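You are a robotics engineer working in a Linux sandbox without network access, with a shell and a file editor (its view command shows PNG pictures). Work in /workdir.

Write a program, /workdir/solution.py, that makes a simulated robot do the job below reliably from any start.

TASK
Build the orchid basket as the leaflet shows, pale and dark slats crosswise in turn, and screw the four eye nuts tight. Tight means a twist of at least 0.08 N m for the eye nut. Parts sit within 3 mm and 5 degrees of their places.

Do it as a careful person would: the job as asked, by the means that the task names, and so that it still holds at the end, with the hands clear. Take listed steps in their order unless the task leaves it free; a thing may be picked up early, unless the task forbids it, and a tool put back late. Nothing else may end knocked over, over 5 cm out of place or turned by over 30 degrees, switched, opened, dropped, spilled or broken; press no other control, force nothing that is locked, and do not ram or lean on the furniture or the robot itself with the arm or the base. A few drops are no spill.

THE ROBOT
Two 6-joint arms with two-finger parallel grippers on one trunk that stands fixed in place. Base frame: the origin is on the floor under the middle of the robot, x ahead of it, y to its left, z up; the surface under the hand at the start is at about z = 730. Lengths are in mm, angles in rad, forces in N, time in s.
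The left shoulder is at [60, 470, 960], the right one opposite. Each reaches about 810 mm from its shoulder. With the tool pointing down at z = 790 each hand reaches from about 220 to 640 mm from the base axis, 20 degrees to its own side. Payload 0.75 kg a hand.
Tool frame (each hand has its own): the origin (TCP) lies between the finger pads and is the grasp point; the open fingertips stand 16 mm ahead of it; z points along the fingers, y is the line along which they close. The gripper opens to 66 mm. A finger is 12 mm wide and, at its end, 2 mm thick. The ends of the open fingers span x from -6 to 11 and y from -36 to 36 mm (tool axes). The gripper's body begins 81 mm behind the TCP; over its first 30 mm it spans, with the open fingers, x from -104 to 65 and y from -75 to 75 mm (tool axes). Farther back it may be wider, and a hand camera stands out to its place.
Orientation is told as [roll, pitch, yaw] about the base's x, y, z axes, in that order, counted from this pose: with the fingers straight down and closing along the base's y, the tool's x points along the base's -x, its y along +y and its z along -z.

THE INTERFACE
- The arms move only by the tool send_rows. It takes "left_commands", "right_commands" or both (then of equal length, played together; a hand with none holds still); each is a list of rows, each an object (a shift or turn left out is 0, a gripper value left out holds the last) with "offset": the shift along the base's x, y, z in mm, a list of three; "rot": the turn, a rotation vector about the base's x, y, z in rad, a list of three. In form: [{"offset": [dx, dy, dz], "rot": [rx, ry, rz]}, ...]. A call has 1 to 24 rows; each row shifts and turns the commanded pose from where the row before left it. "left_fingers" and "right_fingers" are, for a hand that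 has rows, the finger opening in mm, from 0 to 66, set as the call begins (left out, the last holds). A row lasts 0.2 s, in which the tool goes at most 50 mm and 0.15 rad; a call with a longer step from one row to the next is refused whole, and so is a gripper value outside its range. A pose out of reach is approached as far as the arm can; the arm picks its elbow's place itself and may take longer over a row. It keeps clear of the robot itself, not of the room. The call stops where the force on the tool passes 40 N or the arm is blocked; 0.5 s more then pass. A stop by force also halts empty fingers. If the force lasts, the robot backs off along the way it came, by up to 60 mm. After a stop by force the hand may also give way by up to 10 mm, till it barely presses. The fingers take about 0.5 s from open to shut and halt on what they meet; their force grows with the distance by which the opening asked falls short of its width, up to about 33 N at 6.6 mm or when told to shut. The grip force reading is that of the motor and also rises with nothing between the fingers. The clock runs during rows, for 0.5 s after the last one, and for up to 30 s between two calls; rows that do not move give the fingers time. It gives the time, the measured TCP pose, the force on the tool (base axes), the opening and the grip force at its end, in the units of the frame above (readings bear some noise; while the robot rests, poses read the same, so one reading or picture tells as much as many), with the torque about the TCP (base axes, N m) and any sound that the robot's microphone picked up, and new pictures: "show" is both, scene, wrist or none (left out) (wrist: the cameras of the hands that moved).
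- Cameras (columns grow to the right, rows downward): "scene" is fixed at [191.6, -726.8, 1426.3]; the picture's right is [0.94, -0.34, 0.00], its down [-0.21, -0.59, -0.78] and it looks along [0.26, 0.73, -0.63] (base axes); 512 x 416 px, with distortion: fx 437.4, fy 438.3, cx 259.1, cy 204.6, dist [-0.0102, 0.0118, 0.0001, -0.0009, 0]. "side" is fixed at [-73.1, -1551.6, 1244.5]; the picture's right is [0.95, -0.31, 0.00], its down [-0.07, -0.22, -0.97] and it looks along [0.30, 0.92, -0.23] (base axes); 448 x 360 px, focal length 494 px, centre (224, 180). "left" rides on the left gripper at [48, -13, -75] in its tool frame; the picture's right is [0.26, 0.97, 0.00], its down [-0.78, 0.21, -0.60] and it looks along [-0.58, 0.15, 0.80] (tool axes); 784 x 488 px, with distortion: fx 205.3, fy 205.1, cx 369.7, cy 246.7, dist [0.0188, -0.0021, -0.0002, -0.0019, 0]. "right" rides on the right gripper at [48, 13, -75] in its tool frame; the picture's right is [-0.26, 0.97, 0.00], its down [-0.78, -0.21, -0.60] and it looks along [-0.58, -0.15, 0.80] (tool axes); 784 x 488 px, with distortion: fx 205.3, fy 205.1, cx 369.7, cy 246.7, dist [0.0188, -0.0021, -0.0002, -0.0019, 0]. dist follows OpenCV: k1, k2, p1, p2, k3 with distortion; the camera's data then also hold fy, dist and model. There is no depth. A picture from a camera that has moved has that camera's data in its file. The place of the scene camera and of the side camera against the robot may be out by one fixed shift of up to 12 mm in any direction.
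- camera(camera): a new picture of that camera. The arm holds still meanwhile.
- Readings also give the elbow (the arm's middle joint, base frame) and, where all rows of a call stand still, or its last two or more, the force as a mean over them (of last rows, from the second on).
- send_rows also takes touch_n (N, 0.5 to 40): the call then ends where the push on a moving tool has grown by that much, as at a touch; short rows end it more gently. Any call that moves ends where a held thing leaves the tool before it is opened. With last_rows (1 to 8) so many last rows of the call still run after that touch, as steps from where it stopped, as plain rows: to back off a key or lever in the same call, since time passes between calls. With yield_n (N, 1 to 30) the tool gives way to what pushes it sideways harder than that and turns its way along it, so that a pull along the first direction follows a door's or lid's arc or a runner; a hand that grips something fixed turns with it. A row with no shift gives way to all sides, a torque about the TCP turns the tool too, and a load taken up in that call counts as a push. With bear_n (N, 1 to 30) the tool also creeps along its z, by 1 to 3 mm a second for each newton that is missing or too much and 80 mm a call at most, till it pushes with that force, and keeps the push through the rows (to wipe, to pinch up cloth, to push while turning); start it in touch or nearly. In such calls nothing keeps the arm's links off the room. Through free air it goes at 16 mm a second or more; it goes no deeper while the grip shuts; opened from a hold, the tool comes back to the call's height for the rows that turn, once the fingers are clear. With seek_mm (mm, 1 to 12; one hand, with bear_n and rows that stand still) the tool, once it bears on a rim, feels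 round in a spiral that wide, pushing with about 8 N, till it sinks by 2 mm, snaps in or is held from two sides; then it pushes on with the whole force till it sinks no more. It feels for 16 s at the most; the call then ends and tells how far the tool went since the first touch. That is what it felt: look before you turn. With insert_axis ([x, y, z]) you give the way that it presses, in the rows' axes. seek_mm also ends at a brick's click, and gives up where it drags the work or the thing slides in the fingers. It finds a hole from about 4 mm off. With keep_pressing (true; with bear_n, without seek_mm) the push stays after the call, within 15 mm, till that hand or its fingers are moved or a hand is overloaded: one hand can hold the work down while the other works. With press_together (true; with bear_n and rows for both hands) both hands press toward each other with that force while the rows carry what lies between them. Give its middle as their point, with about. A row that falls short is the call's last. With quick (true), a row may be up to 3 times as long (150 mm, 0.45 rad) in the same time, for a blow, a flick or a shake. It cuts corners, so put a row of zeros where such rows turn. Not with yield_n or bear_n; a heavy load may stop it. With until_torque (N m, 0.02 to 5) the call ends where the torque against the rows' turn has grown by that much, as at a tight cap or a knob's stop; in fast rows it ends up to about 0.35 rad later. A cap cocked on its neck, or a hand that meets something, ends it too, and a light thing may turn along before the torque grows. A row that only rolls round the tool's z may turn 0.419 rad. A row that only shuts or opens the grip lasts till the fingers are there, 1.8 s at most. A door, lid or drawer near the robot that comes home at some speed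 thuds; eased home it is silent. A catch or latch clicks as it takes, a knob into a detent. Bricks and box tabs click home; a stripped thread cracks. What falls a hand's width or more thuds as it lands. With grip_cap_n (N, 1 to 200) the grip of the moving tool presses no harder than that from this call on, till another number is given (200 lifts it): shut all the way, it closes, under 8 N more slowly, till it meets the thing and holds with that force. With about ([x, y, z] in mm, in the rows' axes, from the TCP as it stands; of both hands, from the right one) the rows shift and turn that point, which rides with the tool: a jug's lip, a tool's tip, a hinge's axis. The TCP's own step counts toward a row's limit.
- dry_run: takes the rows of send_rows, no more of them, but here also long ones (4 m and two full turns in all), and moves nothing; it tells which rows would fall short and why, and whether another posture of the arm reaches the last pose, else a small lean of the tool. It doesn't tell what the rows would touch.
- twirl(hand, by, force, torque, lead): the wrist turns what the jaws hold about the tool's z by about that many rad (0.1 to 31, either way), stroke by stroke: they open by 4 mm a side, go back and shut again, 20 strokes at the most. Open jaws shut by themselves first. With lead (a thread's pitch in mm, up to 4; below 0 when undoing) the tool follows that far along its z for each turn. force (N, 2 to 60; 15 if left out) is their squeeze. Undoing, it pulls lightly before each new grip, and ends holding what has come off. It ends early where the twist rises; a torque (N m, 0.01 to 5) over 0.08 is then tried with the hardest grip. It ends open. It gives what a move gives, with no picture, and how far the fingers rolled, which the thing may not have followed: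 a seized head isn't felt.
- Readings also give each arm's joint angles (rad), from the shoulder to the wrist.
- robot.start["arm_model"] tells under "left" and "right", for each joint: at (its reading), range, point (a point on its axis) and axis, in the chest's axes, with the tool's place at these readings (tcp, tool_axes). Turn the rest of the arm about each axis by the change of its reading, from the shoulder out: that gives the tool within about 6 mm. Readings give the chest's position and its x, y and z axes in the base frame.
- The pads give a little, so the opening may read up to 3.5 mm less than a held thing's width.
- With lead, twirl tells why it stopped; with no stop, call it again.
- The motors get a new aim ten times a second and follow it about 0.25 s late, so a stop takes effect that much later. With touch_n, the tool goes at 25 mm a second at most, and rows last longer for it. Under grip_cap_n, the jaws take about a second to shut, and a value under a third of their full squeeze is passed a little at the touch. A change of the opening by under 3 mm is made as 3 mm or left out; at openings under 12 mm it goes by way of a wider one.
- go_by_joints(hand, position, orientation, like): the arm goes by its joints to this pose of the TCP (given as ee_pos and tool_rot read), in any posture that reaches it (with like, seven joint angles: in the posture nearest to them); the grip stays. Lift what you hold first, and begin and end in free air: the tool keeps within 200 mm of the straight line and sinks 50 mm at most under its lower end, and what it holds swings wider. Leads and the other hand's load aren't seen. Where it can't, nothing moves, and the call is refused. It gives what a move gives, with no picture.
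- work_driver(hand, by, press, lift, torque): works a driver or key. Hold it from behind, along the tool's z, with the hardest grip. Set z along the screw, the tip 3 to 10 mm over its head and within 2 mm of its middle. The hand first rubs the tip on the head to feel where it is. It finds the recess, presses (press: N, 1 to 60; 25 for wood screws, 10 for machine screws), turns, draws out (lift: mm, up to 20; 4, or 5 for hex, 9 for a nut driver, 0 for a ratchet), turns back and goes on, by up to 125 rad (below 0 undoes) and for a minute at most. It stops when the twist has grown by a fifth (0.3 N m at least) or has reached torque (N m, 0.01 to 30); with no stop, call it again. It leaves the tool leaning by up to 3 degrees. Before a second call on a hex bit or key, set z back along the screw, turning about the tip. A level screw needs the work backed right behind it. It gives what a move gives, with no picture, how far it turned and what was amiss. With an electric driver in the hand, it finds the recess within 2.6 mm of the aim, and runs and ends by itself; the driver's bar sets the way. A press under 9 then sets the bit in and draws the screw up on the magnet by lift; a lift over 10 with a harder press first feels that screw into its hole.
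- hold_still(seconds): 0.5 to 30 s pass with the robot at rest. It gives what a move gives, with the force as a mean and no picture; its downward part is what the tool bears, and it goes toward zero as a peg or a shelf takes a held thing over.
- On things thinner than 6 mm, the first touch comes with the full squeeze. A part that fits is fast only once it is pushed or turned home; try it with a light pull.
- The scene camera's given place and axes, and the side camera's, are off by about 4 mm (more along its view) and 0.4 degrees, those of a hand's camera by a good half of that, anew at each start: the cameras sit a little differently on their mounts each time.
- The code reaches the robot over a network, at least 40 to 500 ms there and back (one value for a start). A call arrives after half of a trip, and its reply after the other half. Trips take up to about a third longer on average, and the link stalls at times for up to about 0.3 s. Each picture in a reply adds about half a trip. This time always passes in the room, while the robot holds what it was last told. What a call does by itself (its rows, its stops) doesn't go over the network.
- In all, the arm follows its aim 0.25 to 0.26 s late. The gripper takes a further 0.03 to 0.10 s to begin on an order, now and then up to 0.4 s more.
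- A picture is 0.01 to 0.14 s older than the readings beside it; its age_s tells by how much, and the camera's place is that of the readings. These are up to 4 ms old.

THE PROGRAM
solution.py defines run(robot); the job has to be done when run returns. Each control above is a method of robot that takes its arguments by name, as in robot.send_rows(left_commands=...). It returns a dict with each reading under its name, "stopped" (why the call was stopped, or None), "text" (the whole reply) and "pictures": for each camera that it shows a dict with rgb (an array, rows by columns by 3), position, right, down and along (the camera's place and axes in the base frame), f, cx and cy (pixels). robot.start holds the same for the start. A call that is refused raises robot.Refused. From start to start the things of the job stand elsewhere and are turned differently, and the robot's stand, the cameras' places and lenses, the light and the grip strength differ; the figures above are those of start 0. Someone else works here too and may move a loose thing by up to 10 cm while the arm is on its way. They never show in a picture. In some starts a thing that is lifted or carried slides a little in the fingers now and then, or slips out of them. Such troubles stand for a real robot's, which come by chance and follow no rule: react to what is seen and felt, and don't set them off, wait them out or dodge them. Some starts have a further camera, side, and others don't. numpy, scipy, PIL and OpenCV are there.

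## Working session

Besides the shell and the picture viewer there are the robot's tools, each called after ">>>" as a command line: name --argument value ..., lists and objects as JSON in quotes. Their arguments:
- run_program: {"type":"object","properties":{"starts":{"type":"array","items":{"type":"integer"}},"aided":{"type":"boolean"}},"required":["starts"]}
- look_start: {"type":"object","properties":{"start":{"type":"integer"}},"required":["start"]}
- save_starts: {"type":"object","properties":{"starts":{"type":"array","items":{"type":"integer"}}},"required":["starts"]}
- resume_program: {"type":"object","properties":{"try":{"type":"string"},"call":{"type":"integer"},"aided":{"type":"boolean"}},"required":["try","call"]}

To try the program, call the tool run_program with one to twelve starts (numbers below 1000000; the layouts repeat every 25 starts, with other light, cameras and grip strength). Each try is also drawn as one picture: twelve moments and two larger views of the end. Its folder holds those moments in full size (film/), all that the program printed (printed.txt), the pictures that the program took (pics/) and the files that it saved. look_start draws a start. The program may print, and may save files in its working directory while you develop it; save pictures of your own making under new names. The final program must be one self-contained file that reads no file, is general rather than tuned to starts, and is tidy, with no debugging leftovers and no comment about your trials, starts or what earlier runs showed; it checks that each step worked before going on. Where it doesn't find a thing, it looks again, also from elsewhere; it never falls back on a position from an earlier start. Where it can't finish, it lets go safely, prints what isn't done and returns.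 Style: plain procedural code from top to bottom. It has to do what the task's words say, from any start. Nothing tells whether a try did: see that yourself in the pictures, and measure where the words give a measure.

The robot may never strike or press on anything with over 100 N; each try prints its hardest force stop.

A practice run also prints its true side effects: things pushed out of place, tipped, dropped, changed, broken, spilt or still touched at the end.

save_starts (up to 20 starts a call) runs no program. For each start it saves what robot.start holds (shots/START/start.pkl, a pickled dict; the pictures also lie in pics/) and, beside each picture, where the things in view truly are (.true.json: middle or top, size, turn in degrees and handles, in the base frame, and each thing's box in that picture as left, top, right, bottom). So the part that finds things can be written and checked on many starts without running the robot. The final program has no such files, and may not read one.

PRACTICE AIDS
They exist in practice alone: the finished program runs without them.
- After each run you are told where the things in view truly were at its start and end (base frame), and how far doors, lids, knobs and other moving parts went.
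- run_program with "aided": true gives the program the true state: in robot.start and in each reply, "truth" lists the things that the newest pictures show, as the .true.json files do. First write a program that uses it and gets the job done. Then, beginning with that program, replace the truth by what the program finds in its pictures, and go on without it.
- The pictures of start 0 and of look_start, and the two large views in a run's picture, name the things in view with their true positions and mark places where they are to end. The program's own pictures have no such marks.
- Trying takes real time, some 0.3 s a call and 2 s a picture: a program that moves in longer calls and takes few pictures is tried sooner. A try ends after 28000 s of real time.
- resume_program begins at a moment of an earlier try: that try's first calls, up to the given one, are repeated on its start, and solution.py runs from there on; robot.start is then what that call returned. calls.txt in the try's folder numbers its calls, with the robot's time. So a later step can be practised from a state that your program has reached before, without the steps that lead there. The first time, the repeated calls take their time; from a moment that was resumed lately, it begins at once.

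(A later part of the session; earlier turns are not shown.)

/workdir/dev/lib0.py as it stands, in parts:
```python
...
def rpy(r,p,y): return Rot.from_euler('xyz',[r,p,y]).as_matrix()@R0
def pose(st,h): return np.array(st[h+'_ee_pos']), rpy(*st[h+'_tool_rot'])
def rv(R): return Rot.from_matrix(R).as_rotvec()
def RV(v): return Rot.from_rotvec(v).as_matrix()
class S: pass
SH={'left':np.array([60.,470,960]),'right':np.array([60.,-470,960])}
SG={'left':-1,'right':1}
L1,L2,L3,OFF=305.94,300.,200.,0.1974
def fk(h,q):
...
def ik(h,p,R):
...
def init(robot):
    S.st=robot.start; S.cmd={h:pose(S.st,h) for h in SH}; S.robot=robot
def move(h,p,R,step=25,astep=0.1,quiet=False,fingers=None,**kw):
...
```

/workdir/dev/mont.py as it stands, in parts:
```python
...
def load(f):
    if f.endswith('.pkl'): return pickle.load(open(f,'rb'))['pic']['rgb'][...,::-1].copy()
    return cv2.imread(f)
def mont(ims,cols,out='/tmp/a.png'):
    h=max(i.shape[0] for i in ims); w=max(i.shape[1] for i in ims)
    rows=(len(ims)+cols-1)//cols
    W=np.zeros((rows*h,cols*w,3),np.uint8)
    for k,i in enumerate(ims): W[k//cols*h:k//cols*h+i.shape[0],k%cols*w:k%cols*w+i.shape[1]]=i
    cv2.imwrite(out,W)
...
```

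```bash
cd /workdir; cat >> dev/lib0.py <<'E'
def ik6(h,p,R): return np.delete(ik(h,p,R),2)
def fk6(h,q): return fk(h,np.insert(q,2,0))
def qnow(h): return ik6(h,*pose(S.st,h))
def sendq(h,qs,**kw):
    rows=[]; p0,R0_=S.cmd[h]
    for q in qs:
        p,R=fk6(h,q); rows.append({'offset':list(p-p0),'rot':list(rv(R@R0_.T))}); p0,R0_=p,R
    S.st=S.robot.send_rows(**{h+'_commands':rows},**kw); S.cmd[h]=(p0,R0_)
    if S.st['stopped']: print(S.st['stopped']); S.cmd[h]=pose(S.st,h)
E
cat dev/lib0.py > solution.py; cat >> solution.py <<'E'
def run(robot):
    init(robot)
    move('right',[300,-330,980],rpy(0,0,0))
    h='left'
    move(h,[420,230,920],rpy(0,0,0))
    q0=ik6(h,*S.cmd[h]); qc=q0.copy(); log=[]
    def rec(): log.append((qc-q0,qnow(h)-q0,np.delete(S.st[h+'_joint angles'],2)-q0,np.r_[S.st[h+'_force'],S.st[h+'_torque']],S.st['time_s']))
    for j,st,n in ((0,.6,26),(1,2,30),(2,1.5,26),(3,1.5,18),(4,1.5,18),(5,1.5,18)):
        for sg in (1,-1):
            for i in range(n):
                qc=qc.copy(); qc[j]+=sg*st/1000; sendq(h,[qc]); rec()
    pickle.dump(log,open('log.pkl','wb'))
E
```

```text
(no output)
```

>>> run_program --starts '[4]'

```text
start 4: the program ran to its end; ended at 256 s after 274 calls; force stops 0; side effects: none; picture: runs/007_start4/film.png
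truly, at the start (base frame, mm): basket base middle [390.0, 30.0, 798.0], turned -90.0 degrees; pale slat middle [247.0, 182.0, 746.0], turned 6.0 degrees; pale slat middle [383.0, -196.0, 746.0], turned 2.0 degrees; pale slat middle [420.0, 351.0, 746.0], turned 0.0 degrees; pale slat middle [257.0, 30.0, 746.0], turned -90.0 degrees; dark slat middle [420.0, -115.0, 746.0], turned 0.0 degrees; dark slat middle [478.0, 310.0, 746.0], turned -173.0 degrees; pale slat middle [420.0, -159.0, 746.0], turned 0.0 degrees; pale slat middle [420.0, 395.0, 746.0], turned 0.0 degrees; dark slat middle [220.0, -90.0, 746.0], turned 91.0 degrees; dark slat middle [420.0, 263.0, 746.0], turned 0.0 degrees; pale slat middle [420.0, -291.0, 746.0], turned 0.0 degrees; pale slat middle [420.0, 439.0, 746.0], turned 0.0 degrees; dark slat middle [420.0, 219.0, 746.0], turned 0.0 degrees; dark slat middle [420.0, -379.0, 746.0], turned 0.0 degrees; pale slat middle [420.0, -247.0, 746.0], turned 0.0 degrees
truly, at the end (base frame, mm): basket base middle [390.0, 30.0, 798.0], turned -90.0 degrees; pale slat middle [247.0, 182.0, 746.0], turned 6.0 degrees; pale slat middle [383.0, -196.0, 746.0], turned 2.0 degrees; pale slat middle [420.0, 351.0, 746.0], turned 0.0 degrees; pale slat middle [257.0, 30.0, 746.0], turned -90.0 degrees; dark slat middle [420.0, -115.0, 746.0], turned 0.0 degrees; dark slat middle [478.0, 310.0, 746.0], turned -173.0 degrees; pale slat middle [420.0, -159.0, 746.0], turned 0.0 degrees; pale slat middle [420.0, 395.0, 746.0], turned 0.0 degrees; dark slat middle [220.0, -90.0, 746.0], turned 91.0 degrees; dark slat middle [420.0, 263.0, 746.0], turned 0.0 degrees; pale slat middle [420.0, -291.0, 746.0], turned 0.0 degrees; pale slat middle [420.0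, 439.0, 746.0], turned 0.0 degrees; dark slat middle [420.0, 219.0, 746.0], turned 0.0 degrees; dark slat middle [420.0, -379.0, 746.0], turned 0.0 degrees; pale slat middle [420.0, -247.0, 746.0], turned 0.0 degrees
move [ 300. -330.  980.] dq [  4   6   0 -10   9  18  -1] t=2.9 right pos=[297.4, -328.1, 981.3] rot=[0.0, 0.016, 0.002] F=[8.5, 6.3, 2.2] T=[-0.18, 0.19, -0.01] w=66.0 ff=0.1 q=[0.532, -0.223, 0.0, 2.08, 0.009, 1.299, 0.527] stop=None
move [420. 230. 920.] dq [ -7 -18   0  12   5  -3 -14] t=5.0 left pos=[419.0, 232.9, 925.5] rot=[-0.011, -0.007, -0.005] F=[2.4, -2.1, 4.2] T=[0.19, 0.18, -0.01] w=66.0 ff=0.1 q=[0.581, 0.304, 0.0, 1.62, 0.005, 1.208, 0.574] stop=None
```

```bash
cd /workdir; python3 -c "import matplotlib; print(matplotlib.__version__)"; cat > dev/plot.py <<'E'
import numpy as np,cv2
def plot(series,W=1500,H=170,title=''):
    im=np.full((H,W,3),255,np.uint8); lo=min(np.min(s) for s in series); hi=max(np.max(s) for s in series)+1e-9
    stp=10**np.floor(np.log10(hi-lo)); stp=stp/2 if (hi-lo)/stp<3 else stp
    Y=lambda v:(H-8-(v-lo)/(hi-lo)*(H-16))
    for g in np.arange(np.ceil(lo/stp)*stp,hi,stp): cv2.line(im,(0,int(Y(g))),(W,int(Y(g))),(220,220,220)); cv2.putText(im,f'{g:g}',(0,int(Y(g))),0,0.35,(0,0,0))
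    for s,c in zip(series,[(0,0,0),(0,0,255),(255,0,0),(0,160,0)]):
        cv2.polylines(im,[np.c_[30+np.arange(len(s))/len(s)*(W-30),Y(np.array(s))].astype(np.int32)],False,c,1,cv2.LINE_AA)
    cv2.putText(im,title,(W-100,15),0,0.5,(0,0,0)); return im
E
python3 - <<'E'
import pickle,glob,sys; sys.path.insert(0,'dev')
from plot import *
L=pickle.load(open(sorted(glob.glob('runs/*/log.pkl'))[-1],'rb')); c,q,j,f,t=[np.array(x) for x in zip(*L)]
cv2.imwrite('/tmp/a.png',np.vstack([plot([c[:,k]*1e3,q[:,k]*1e3,j[:,k]*1e3],title=str(k)) for k in range(6)]))
E
```

```text
Traceback (most recent call last):
  File "<string>", line 1, in <module>
    import matplotlib; print(matplotlib.__version__)
    ^^^^^^^^^^^^^^^^^
ModuleNotFoundError: No module named 'matplotlib'
```

View /tmp/a.png

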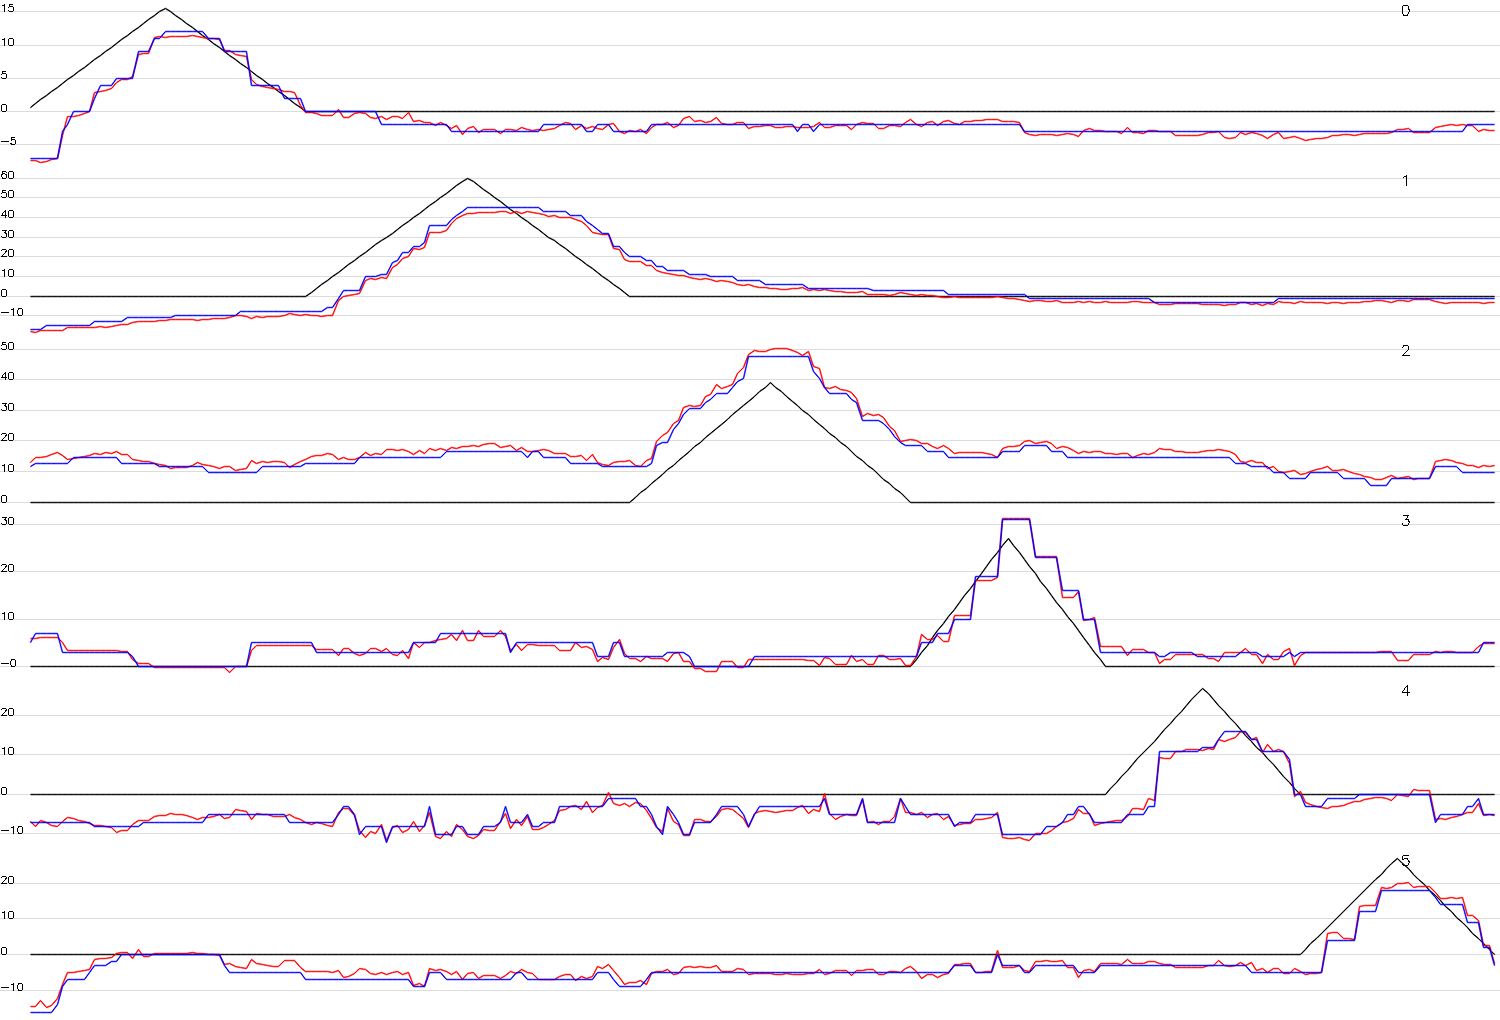

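```bash
cd /workdir; cat > /tmp/t.py <<'E'
exec(open('/workdir/dev/vis0.py').read())
import sys; sys.path.insert(0,'dev')
from plot import *
def chain(h,q):
    q1,q2,q4,q5,q6,q7=q; s=SG[h]
    A=RV([0,0,s*q1]); el=SH[h]+A@np.array([np.sin(q2+OFF),0,np.cos(q2+OFF)])*L1
    B=A@RV([0,q2+q4,0]); w=el+B[:,2]*L2; B5=B@RV([0,0,s*q5]); C=B5@RV([0,q6,0])@RV([0,0,s*q7])
    tcp=w+C[:,2]*L3
    return np.array([np.r_[np.cross(a,tcp-p)/1000,a] for p,a in[(SH[h],np.array([0,0,s])),(SH[h],A[:,1]),(el,A[:,1]),(w,s*B[:,2]),(w,B5[:,1]),(w,s*C[:,2])]])
L=pickle.load(open('runs/007_start4/log.pkl','rb')); c,q,j,f,t=[np.array(x) for x in zip(*L)]
q0=ik6('left',[420,230,920],rpy(0,0,0))
tau=np.array([chain('left',q0+a)@b for a,b in zip(q,f)])
for k,(a,b) in enumerate([(0,52),(52,112),(112,164),(164,200),(200,236),(236,272)]):
    print(k); print(' c',(c[a:b,k]*1e3).round(0).astype(int)); print(' q',(q[a:b,k]*1e3).round(0).astype(int)); print(' t',(tau[a:b,k]*(10 if k<3 else 100)).round(0).astype(int))
E
python3 /tmp/t.py
```

```text
0
 c [ 1  1  2  2  3  4  4  5  5  6  7  7  8  8  9 10 10 11 11 12 13 13 14 14 15 16 15 14 14 13 13 12 11 11 10 10  9  8  8  7  7  6  5  5  4  4  3  2  2  1  1  0]
 q [-7 -7 -8 -7 -7 -7 -4 -1 -1 -1  0  0  3  3  3  3  4  5  5  5  9  9  9 11 11 11 11 11 11 11 11 11 11 11 11 11  9  9  9  8  8  5  4  4  4  3  3  3  3  3  1  0]
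 t [ 2  2 -2 -3  0  2 -1  0 -2  0 -1 -3 -2 -3 -3  0  0 -5 -5 -4 -5  0 -8 -3  0  1  1  0 -3  2  0  4 -3  0 -1  2  3  6  2  2  2  5  2  6  3  3  3  0  1  4  4  3]
1
 c [ 2  4  6  8 10 12 14 16 18 20 22 24 26 28 30 32 34 36 38 40 42 44 46 48 50 52 54 56 58 60 58 56 54 52 50 48 46 44 42 40 38 36 34 32 30 28 26 24 22 20 18 16 14 12 10  8  6  4  2  0]
 q [-10 -10 -10 -10 -10  -2   0   0   1   1   8   9   8   9   9  15  16  19  20  24  24  25  32  32  32  33  37  40  41  42  42  43  42  43  43  43  43  42  43  42  43  42  42  41  41  41  40  40  40
  39  38  36  32  32  31  31  24  23  19  17]
 t [ -3  -3  -7 -17  -8   6   0 -12 -17 -15   0 -11 -13 -14 -16  -3  -1  -4   1  -6  -9  -6   6 -13  -9 -14   0   2  -6 -11 -15  -8   6 -11   6   9  13   0  13   1   4  -1  14  17  16   8  21   9   8
  19  18  11  11   8  14  21  10  12   8  12]
2
 c [ 2  3  5  6  8  9 11 12 14 15 17 18 20 21 23 24 26 27 29 30 32 33 35 36 38 39 38 36 35 33 32 30 29 27 26 24 23 21 20 18 17 15 14 12 11  9  8  6  5  3  2  0]
 q [12 11 13 14 20 22 23 26 27 31 31 31 32 35 35 38 37 38 38 42 44 48 49 49 49 50 50 50 50 49 49 48 49 44 44 37 37 38 37 36 36 34 28 29 28 28 28 25 23 20 20 21]
 t [ -9 -25 -31 -38 -38 -34 -10 -34 -34 -39 -34  -6 -21 -35 -30 -10 -10 -16 -25 -32 -33 -37  -3  -4 -22 -27  -5  -9  -7  20 -10  -8  21  26  27  25  -5   9  -7  17   6  25  26   2  -8  14  17  29  23
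  28   6  20]
3
 c [ 2  3  5  6  8  9 10 12 13 15 16 18 20 21 23 24 26 27 26 24 23 21 20 18 16 15 13 12 10  9  8  6  5  3  2  0]
 q [ 2  7  6  6  6  5  5 11 11 11 11 18 18 18 18 19 31 31 31 31 31 31 23 23 23 23 23 15 15 15 16 10 10 10  4  4]
 t [  6   1   0  -8 -10  -9 -13 -13  -3 -24  -2   0  -3  -4 -13  -7  -8  22  24   9  13   8   1   5   3   2  19   5   0  13  11  10  13  12   3  -8]
4
 c [ 2  3  5  6  8  9 11 12 14 15 17 18 20 21 23 24 26 27 26 24 23 21 20 18 17 15 14 12 11  9  8  6  5  3  2  0]
 q [-7 -7 -7 -6 -3 -4 -4 -1 -2  9  9  9 11 11 11 11 11 11 12 11 14 13 14 14 16 16 14 14 11 13 11 11 11  8 -1  1]
 t [  -5  -12   -9  -51  -74  -96  -61  -59 -107  111  -21  -13    3   22   13    5   19  -82  -91    8  138   43   54  151   93   76   26  138   60   38  163  178  143  111  -41   25]
5
 c [ 1  3  4  6  7  9 10 12 13 15 16 18 19 21 22 24 25 27 25 24 22 21 19 18 16 15 13 12 10  9  7  6  4  3  1  0]
 q [-5 -5 -5 -5  6  6  6  4  5  4 14 14 14 14 19 19 19 20 20 20 19 19 19 19 17 16 16 16 16 16 11 11  9  3  2 -3]
 t [-1  0  0 -3  0  4 -2 -1 -1  1  1 -2 -3 -2 -3 -2 -2 -5 -2 -2  0  2 -3 -2  5  7  3  5  2  0  6  5  3  2  0  1]
```

```bash
cd /workdir; ls; ls dev runs; cat dev/lib0.py; cat dev/vis0.py
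```

```text
dev
pics
plotlay.py
runs
shots
show_truth.py
solution.py
start0
dev:
calfit.py
lib0.py
mont.py
plot.py
vis0.py

runs:
003_start0
004_start0
005_start2
005_start27
006_start4
007_start4
import numpy as np, cv2, pickle, time
from scipy.spatial.transform import Rotation as Rot
R0=np.diag([-1.,1,-1])
def rpy(r,p,y): return Rot.from_euler('xyz',[r,p,y]).as_matrix()@R0
def pose(st,h): return np.array(st[h+'_ee_pos']), rpy(*st[h+'_tool_rot'])
def rv(R): return Rot.from_matrix(R).as_rotvec()
def RV(v): return Rot.from_rotvec(v).as_matrix()
class S: pass
SH={'left':np.array([60.,470,960]),'right':np.array([60.,-470,960])}
SG={'left':-1,'right':1}
L1,L2,L3,OFF=305.94,300.,200.,0.1974
def fk(h,q):
    q1,q2,_,q4,q5,q6,q7=q
    s=SG[h]
    A=RV([0,0,s*q1])
    el=SH[h]+A@np.array([np.sin(q2+OFF),0,np.cos(q2+OFF)])*L1
    B=A@RV([0,q2+q4,0])
    w=el+B[:,2]*L2
    C=B@RV([0,0,s*q5])@RV([0,q6,0])@RV([0,0,s*q7])
    return w+C[:,2]*L3,C
def ik(h,p,R):
    s=SG[h]
    w=np.array(p)-R[:,2]*L3-SH[h]
    d=np.linalg.norm(w)
    if d>L1+L2-1: return None
    az=np.arctan2(w[1],w[0])
    a=np.arctan2(np.hypot(w[0],w[1]),w[2])-np.arccos((L1**2+d*d-L2**2)/(2*L1*d))
    q2=a-OFF; q4=np.pi-np.arccos((L1**2+L2**2-d*d)/(2*L1*L2))+OFF
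    B=RV([0,0,az])@RV([0,q2+q4,0])
    e=Rot.from_matrix(B.T@R).as_euler('ZYZ')
    return np.array([s*az,q2,0,q4,s*e[0],e[1],s*e[2]])
def brief(st,h): return f"t={st['time_s']} {h} pos={st[h+'_ee_pos']} rot={st[h+'_tool_rot']} F={st[h+'_force']} T={st[h+'_torque']} w={st[h+'_grip_width']} ff={st[h+'_finger_force']} q={st[h+'_joint angles']} stop={st['stopped']}"
def init(robot):
    S.st=robot.start; S.cmd={h:pose(S.st,h) for h in SH}; S.robot=robot
def move(h,p,R,step=25,astep=0.1,quiet=False,fingers=None,**kw):
    p0,Rc=S.cmd[h]
    p=np.array(p,float)
    q=ik(h,p,R)
    assert q is not None and q[1]<1.15 and q[3]>0.45, (p,q)
    d=p-p0; r=rv(R@Rc.T)
    n=int(max(1,np.ceil(np.linalg.norm(d)/step),np.ceil(np.linalg.norm(r)/astep)))
    rows=[{'offset':list(d/n),'rot':list(r/n)}]*n
    if fingers is not None: kw[h+'_fingers']=fingers
    while rows:
        S.st=S.robot.send_rows(**{h+'_commands':rows[:24]},**kw)
        rows=rows[24:]
        if S.st['stopped']: break
    S.cmd[h]=pose(S.st,h) if S.st['stopped'] else (p,R)
    if not quiet: print('move',np.round(p,1),'dq',np.round((np.array(S.st[h+'_joint angles'])-q)*1000).astype(int),brief(S.st,h))
    return S.st
def grip(h,w,**kw):
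    S.st=S.robot.send_rows(**{h+'_commands':[{'offset':[0,0,0]}]*3,h+'_fingers':w},**kw); print('grip',brief(S.st,h))
def snap(h,name):
    r=S.robot.camera(camera=h)
    pickle.dump({'pic':r['pictures'][h],'h':h,'cmd':dict(S.cmd),'st':{k:v for k,v in S.st.items() if k!='pictures'},'r':{k:v for k,v in r.items() if k!='pictures'}},open(f'{name}.pkl','wb'))
    return r
def KD(p): return np.array([[p['f'],0,p['cx']],[0,p.get('fy',p['f']),p['cy']],[0,0,1.]]), np.array(p.get('dist',np.zeros(5)),float)
def camR(p): return np.array([p['right'],p['down'],p['along']],float).T
def rays(p,uv):
    K,D=KD(p); x=cv2.undistortPointsIter(np.array(uv,float).reshape(-1,1,2),K,D,None,None,(3,30,1e-9)).reshape(-1,2)
    return np.c_[x,np.ones(len(x))]
def onplane(p,uv,z):
    d=rays(p,uv)@camR(p).T; c=np.array(p['position'])
    return c+d*((z-c[2])/d[:,2])[:,None]
def ik6(h,p,R): return np.delete(ik(h,p,R),2)
def fk6(h,q): return fk(h,np.insert(q,2,0))
def qnow(h): return ik6(h,*pose(S.st,h))
def sendq(h,qs,**kw):
    rows=[]; p0,R0_=S.cmd[h]
    for q in qs:
        p,R=fk6(h,q); rows.append({'offset':list(p-p0),'rot':list(rv(R@R0_.T))}); p0,R0_=p,R
    S.st=S.robot.send_rows(**{h+'_commands':rows},**kw); S.cmd[h]=(p0,R0_)
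    if S.st['stopped']: print(S.st['stopped']); S.cmd[h]=pose(S.st,h)
exec(open('/workdir/dev/lib0.py').read())
import json,glob
from scipy import ndimage as ndi
from scipy.optimize import least_squares
np.set_printoptions(precision=2,suppress=True,linewidth=200)
def TT(R,p):
    T=np.eye(4); T[:3,:3]=R; T[:3,3]=p; return T
def inv(T): return TT(T[:3,:3].T,-T[:3,:3].T@T[:3,3])
def ap(T,X): return X@T[:3,:3].T+T[:3,3]
def flat(x,y,z,yaw): return TT(RV([0,0,yaw]),[x,y,z])
def proj(v,X):
    z=np.maximum(X[...,2],1e-3); x=X[...,0]/z; y=X[...,1]/z
    k1,k2,p1,p2,k3=v['D']; r=np.minimum(x*x+y*y,7); g=1+r*(k1+r*(k2+r*k3)); K=v['K']
    return np.stack([K[0,0]*(x*g+2*p1*x*y+p2*(r+2*x*x))+K[0,2],K[1,1]*(y*g+p1*(r+2*y*y)+2*p2*x*y)+K[1,2]],-1)
def view(p):
    K,D=KD(p); im=cv2.GaussianBlur(p['rgb'].astype(np.float32),(0,0),0.6)
    U,_,Vt=np.linalg.svd(camR(p))
    L=np.log(im+4); a=L[...,0]-L[...,1]; b=L[...,1]-L[...,2]
    fm=((im.max(2)<110)&(np.abs(a)<0.085)&(b<0.06)).astype(np.uint8)
    fm=cv2.morphologyEx(fm,cv2.MORPH_OPEN,np.ones((5,5),np.uint8))
    n,lab=cv2.connectedComponents(fm); keep=np.unique(lab[-8]); fm=np.isin(lab,keep[keep>0]).astype(np.uint8)
    fm=cv2.dilate(fm,np.ones((13,13),np.uint8))
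    return dict(K=K,D=D,im=im,rgb=p['rgb'],T=TT(U@Vt,p['position']),a=a,b=b,fm=fm,pic=p)
def samp(img,uv):
    uv=uv.astype(np.float32); sh=uv.shape[:-1]; u=uv.reshape(len(uv),-1,2)
    return cv2.remap(img,u[...,0],u[...,1],cv2.INTER_LINEAR,borderMode=cv2.BORDER_REPLICATE).reshape(sh+img.shape[2:])
def hits(c,X,T,half):
    Ti=inv(T); o=ap(Ti,c); d=ap(Ti,X)-o; d=np.where(np.abs(d)<1e-9,1e-9,d)
    t1=(-half-o)/d; t2=(half-o)/d
    lo=np.minimum(t1,t2).max(1); hi=np.maximum(t1,t2).min(1)
    return (lo<hi)&(lo>0)&(lo<1-1.5/np.linalg.norm(d,axis=1))
def boxedges(T,half,c,step=5):
    o=ap(inv(T),c); out=[]
    for ax in range(3):
        i,j=(ax+1)%3,(ax+2)%3
        for si in(-1,1):
            for sj in(-1,1):
                vi=si*o[i]>half[i]; vj=sj*o[j]>half[j]
                if not(vi or vj): continue
                n=max(2,int((2*half[ax]-5)/step)+1)
                P=np.zeros((n,3)); P[:,ax]=np.linspace(-half[ax]+2.5,half[ax]-2.5,n); P[:,i]=si*half[i]; P[:,j]=sj*half[j]
                t=np.zeros(3); t[ax]=1
                inw=np.zeros(3)
                face=2 if (i==2 and vi) or (j==2 and vj) else (i if vi else j)
                other=i+j-face; inw[other]=-(si if other==i else sj)*2*half[other]
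                if vi and vj and ax==2: continue
                kind=1 if vi and vj else (0 if face==2 else 2)
                out.append((P,np.tile(t,(n,1)),np.tile(inw,(n,1)),np.full(n,kind)))
    return [np.concatenate(x) for x in zip(*out)]
def holeedges(r=3.0):
    a=np.arange(12)*np.pi/6; u=np.c_[np.cos(a),np.sin(a),0*a]
    P=np.r_[u*r+[72,0,7],u*r+[-72,0,7]]; t=np.tile(np.c_[-u[:,1],u[:,0],0*a],(2,1))
    return [P,t,np.tile(u*5,(2,1)),np.full(24,3)]
HS=np.array([90,8,7.])
def measure(v,Tc,X,t,inw,kind,pale,R):
    Ti=inv(Tc); Xc=ap(Ti,X); p=proj(v,Xc)
    tt=proj(v,ap(Ti,X+0.3*t))-p; tt/=np.linalg.norm(tt,axis=1)[:,None]+1e-9
    n=np.c_[-tt[:,1],tt[:,0]]; w=((proj(v,ap(Ti,X+inw))-p)*n).sum(1); n*=-np.sign(w)[:,None]; w=np.abs(w)
    s=np.arange(-R-2,R+2.01,0.5)
    pr=sum(samp(v['im'],p[:,None]+s[None,:,None]*n[:,None]+k*tt[:,None]*(kind!=3)[:,None,None]) for k in(-1.5,0,1.5))/3
    warm=pr[...,0]-0.75*pr[...,2]
    ch=np.where(((kind==3)|(kind==1)|((kind==0)&pale))[:,None],pr[...,0],warm)
    g=ch[:,:-4]-ch[:,4:]; s=s[2:-2]
    k=np.clip((g*np.exp(-0.5*(s/(R*0.8))**2)).argmax(1),0,len(s)-1)
    ii=np.arange(len(p)); 
    for _ in range(3):
        k=np.clip(k,1,len(s)-2); k=k+(g[ii,k+1]>g[ii,k])*1-(g[ii,k-1]>g[ii,k])*1
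    k=np.clip(k,1,len(s)-2)
    g0,g1,g2=g[ii,k-1],g[ii,k],g[ii,k+1]
    d=s[k]+0.5*0.5*(g0-g2)/np.minimum(g0-2*g1+g2,-1e-6)
    H,W=v['fm'].shape
    ok=(g1>=g0)&(g1>=g2)&(g1>6)&(Xc[:,2]>10)&(p[:,0]>6)&(p[:,0]<W-7)&(p[:,1]>6)&(p[:,1]<H-7)&(samp(v['fm'],p[:,None])[:,0]==0)&(w>2.5)
    return p+n*d[:,None],n,ok,d
def fitcam(v,slats,Tc,sched=(10,8,5,3,2,2),dbg=None,blocks=()):
    for R in sched:
        c=Tc[:3,3]; A=[]
        for T,pale in slats:
            P,t,inw,kind=[np.concatenate(x) for x in zip(boxedges(T,HS,c),holeedges())]
            A.append((ap(T,P),t@T[:3,:3].T,inw@T[:3,:3].T,kind,np.full(len(P),pale)))
        X,t,inw,kind,pale=[np.concatenate(x) for x in zip(*A)]
        q,n,ok,d=measure(v,Tc,X,t,inw,kind,pale,R)
        for T,_ in slats: ok&=~hits(c,X,T,HS)
        ok&=np.linalg.norm(X-c,axis=1)<420
        use=ok&((kind!=3)|(R<4))&((kind!=2)|(R>4))
        def res(x):
            T2=TT(RV(x[3:]/200)@Tc[:3,:3],Tc[:3,3]+x[:3])
            return ((proj(v,ap(inv(T2),X[use]))-q[use])*n[use]).sum(1)
        r=least_squares(res,np.zeros(6),loss='cauchy',f_scale=max(0.4,R/4)); x=r.x
        Tc=TT(RV(x[3:]/200)@Tc[:3,:3],Tc[:3,3]+x[:3])
    if dbg is not None: dbg.update(q=q,ok=ok,d=d,kind=kind,pale=pale,X=X,res=r.fun,n=n)
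    return Tc
def truth(s):
    th={}
    for f in glob.glob(f'/workdir/shots/{s}/pics/*.true.json'):
        for t in json.load(open(f))['things']: th[(t['name'],tuple(t['centre']))]=t
    return list(th.values())
def tslats(th): return [(flat(*t['centre'],np.radians(t['yaw'])),'pale' in t['name']) for t in th if 'slat' in t['name']]
def coarse(v,slats,Tc):
    a,b=v['a'],v['b']
    pale=((b>0.22)&(b>a)).astype(np.float32); dark=((a>0.15)&(a>b)).astype(np.float32)
    X=np.concatenate([ap(T,np.c_[np.linspace(-88,88,12),np.zeros(12),np.full(12,7)]) for T,_ in slats]); pl=np.repeat([p for _,p in slats],12)
    for sg in(8,5,3):
        M=np.dstack([cv2.GaussianBlur(m,(0,0),sg) for m in(dark,pale)]); 
        rng=np.random.default_rng(0); best=(-1,Tc)
        for it in range(600):
            x=rng.normal(size=6)*sg*(1 if it<300 else .4)*(it>0); B=Tc if it<300 else best[1]
            T2=TT(RV(x[3:]/200)@B[:3,:3],B[:3,3]+x[:3]*.5)
            p=proj(v,ap(inv(T2),X)); ins=(p[:,0]>0)&(p[:,0]<783)&(p[:,1]>0)
            sc=(samp(M,p[:,None])[np.arange(len(p)),0,pl*1]*ins).sum()
            if sc>best[0]: best=(sc,T2)
        Tc=best[1]
    return Tc
```

View /workdir/start0/pics/000_scene.png

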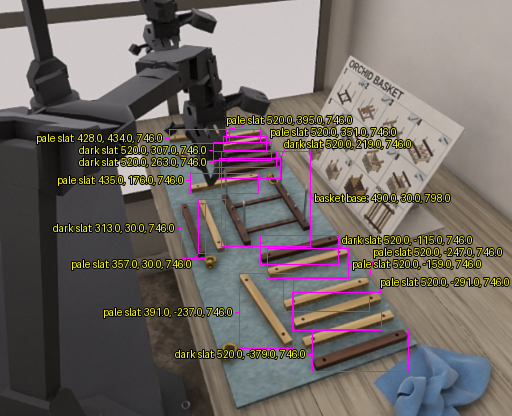

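```bash
cd /workdir; cat dev/mont.py; cat dev/calfit.py; ls runs/004_start0 runs/005_start2
```

```text
import sys,pickle,numpy as np,cv2
def load(f):
    if f.endswith('.pkl'): return pickle.load(open(f,'rb'))['pic']['rgb'][...,::-1].copy()
    return cv2.imread(f)
def mont(ims,cols,out='/tmp/a.png'):
    h=max(i.shape[0] for i in ims); w=max(i.shape[1] for i in ims)
    rows=(len(ims)+cols-1)//cols
    W=np.zeros((rows*h,cols*w,3),np.uint8)
    for k,i in enumerate(ims): W[k//cols*h:k//cols*h+i.shape[0],k%cols*w:k%cols*w+i.shape[1]]=i
    cv2.imwrite(out,W)
if __name__=='__main__':
    out,cols=sys.argv[1],int(sys.argv[2])
    ims=[]
    for f in sys.argv[3:]:
        i=load(f); cv2.putText(i,f.split('/')[-1],(5,20),0,0.6,(0,0,255),2); ims.append(i)
    mont(ims,cols,out)
exec(open('/workdir/dev/vis0.py').read())
import warnings; warnings.simplefilter('ignore')
import sys
sl=[s for s in tslats(truth(2))]+[(flat(520,-335,746,0),True)]
run=sys.argv[1]
if '27' in run: sl=[s for s in sl if abs(s[0][1,3]+247)>1]
out={}
for h in SH:
    prev=[]
    for i in list(range(26))+list(range(4)):
        d=pickle.load(open(f'{run}/{h}{i:02d}.pkl','rb')); v=view(d['pic']); best=None
        inits=[coarse(v,sl,v['T'])] if len(prev)<5 else []
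        if prev:
            x=np.median(prev,0); inits.append(TT(RV(x[3:])@v['T'][:3,:3],v['T'][:3,3]+x[:3]))
            inits.append(coarse(v,sl,inits[-1]))
        for T in inits:
            dbg={}; T=fitcam(v,sl,T,sched=(10,10,8,6,5,4,3,2,2),dbg=dbg); sc=(np.abs(dbg['res'])<0.6).sum()
            if best is None or sc>best[0]: best=(sc,T,np.median(np.abs(dbg['res'])))
        sc,T,mad=best; x=np.r_[T[:3,3]-v['T'][:3,3],rv(T[:3,:3]@v['T'][:3,:3].T)]; prev.append(x)
        out[h,i]=dict(T=T,Tr=v['T'],st=d['st'],cmd=d['cmd'][h],sc=sc,mad=mad)
pickle.dump(out,open(run+'/cams.pkl','wb'))
runs/004_start0:
base0.pkl
base1.pkl
base2.pkl
base3.pkl
calls.txt
film
film.png
leaf0.pkl
leaf1.pkl
leaf2.pkl
nut0.pkl
nut1.pkl
nut2.pkl
nut3.pkl
nut4.pkl
nut5.pkl
nut6.pkl
pics
printed.txt
slat0.pkl
slat1.pkl
slat2.pkl
slat3.pkl
slat4.pkl
solution.py

runs/005_start2:
calls.txt
cams.pkl
film
film.png
left00.pkl
left01.pkl
left02.pkl
left03.pkl
left04.pkl
left05.pkl
left06.pkl
left07.pkl
left08.pkl
left09.pkl
left10.pkl
left11.pkl
left12.pkl
left13.pkl
left14.pkl
left15.pkl
left16.pkl
left17.pkl
left18.pkl
left19.pkl
left20.pkl
left21.pkl
left22.pkl
left23.pkl
left24.pkl
left25.pkl
pics
printed.txt
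right00.pkl
right01.pkl
right02.pkl
right03.pkl
right04.pkl
right05.pkl
right06.pkl
right07.pkl
right08.pkl
right09.pkl
right10.pkl
right11.pkl
right12.pkl
right13.pkl
right14.pkl
right15.pkl
right16.pkl
right17.pkl
right18.pkl
right19.pkl
right20.pkl
right21.pkl
right22.pkl
right23.pkl
right24.pkl
right25.pkl
solution.py
```

```bash
cd /workdir; python3 dev/mont.py /tmp/a.png 2 runs/004_start0/base0.pkl runs/004_start0/base2.pkl runs/004_start0/nut1.pkl runs/004_start0/nut4.pkl runs/004_start0/slat3.pkl runs/005_start27/right03.pkl; python3 - <<'E'
import cv2,sys
sys.path.insert(0,'dev')
from mont import mont
ims=[cv2.resize(cv2.imread(f'shots/{s}/pics/000_left.png'),None,fx=.5,fy=.5,interpolation=cv2.INTER_AREA) for s in range(0,40,2)]
mont(ims,4,'/tmp/b.png')
E
```

```text
(no output)
```

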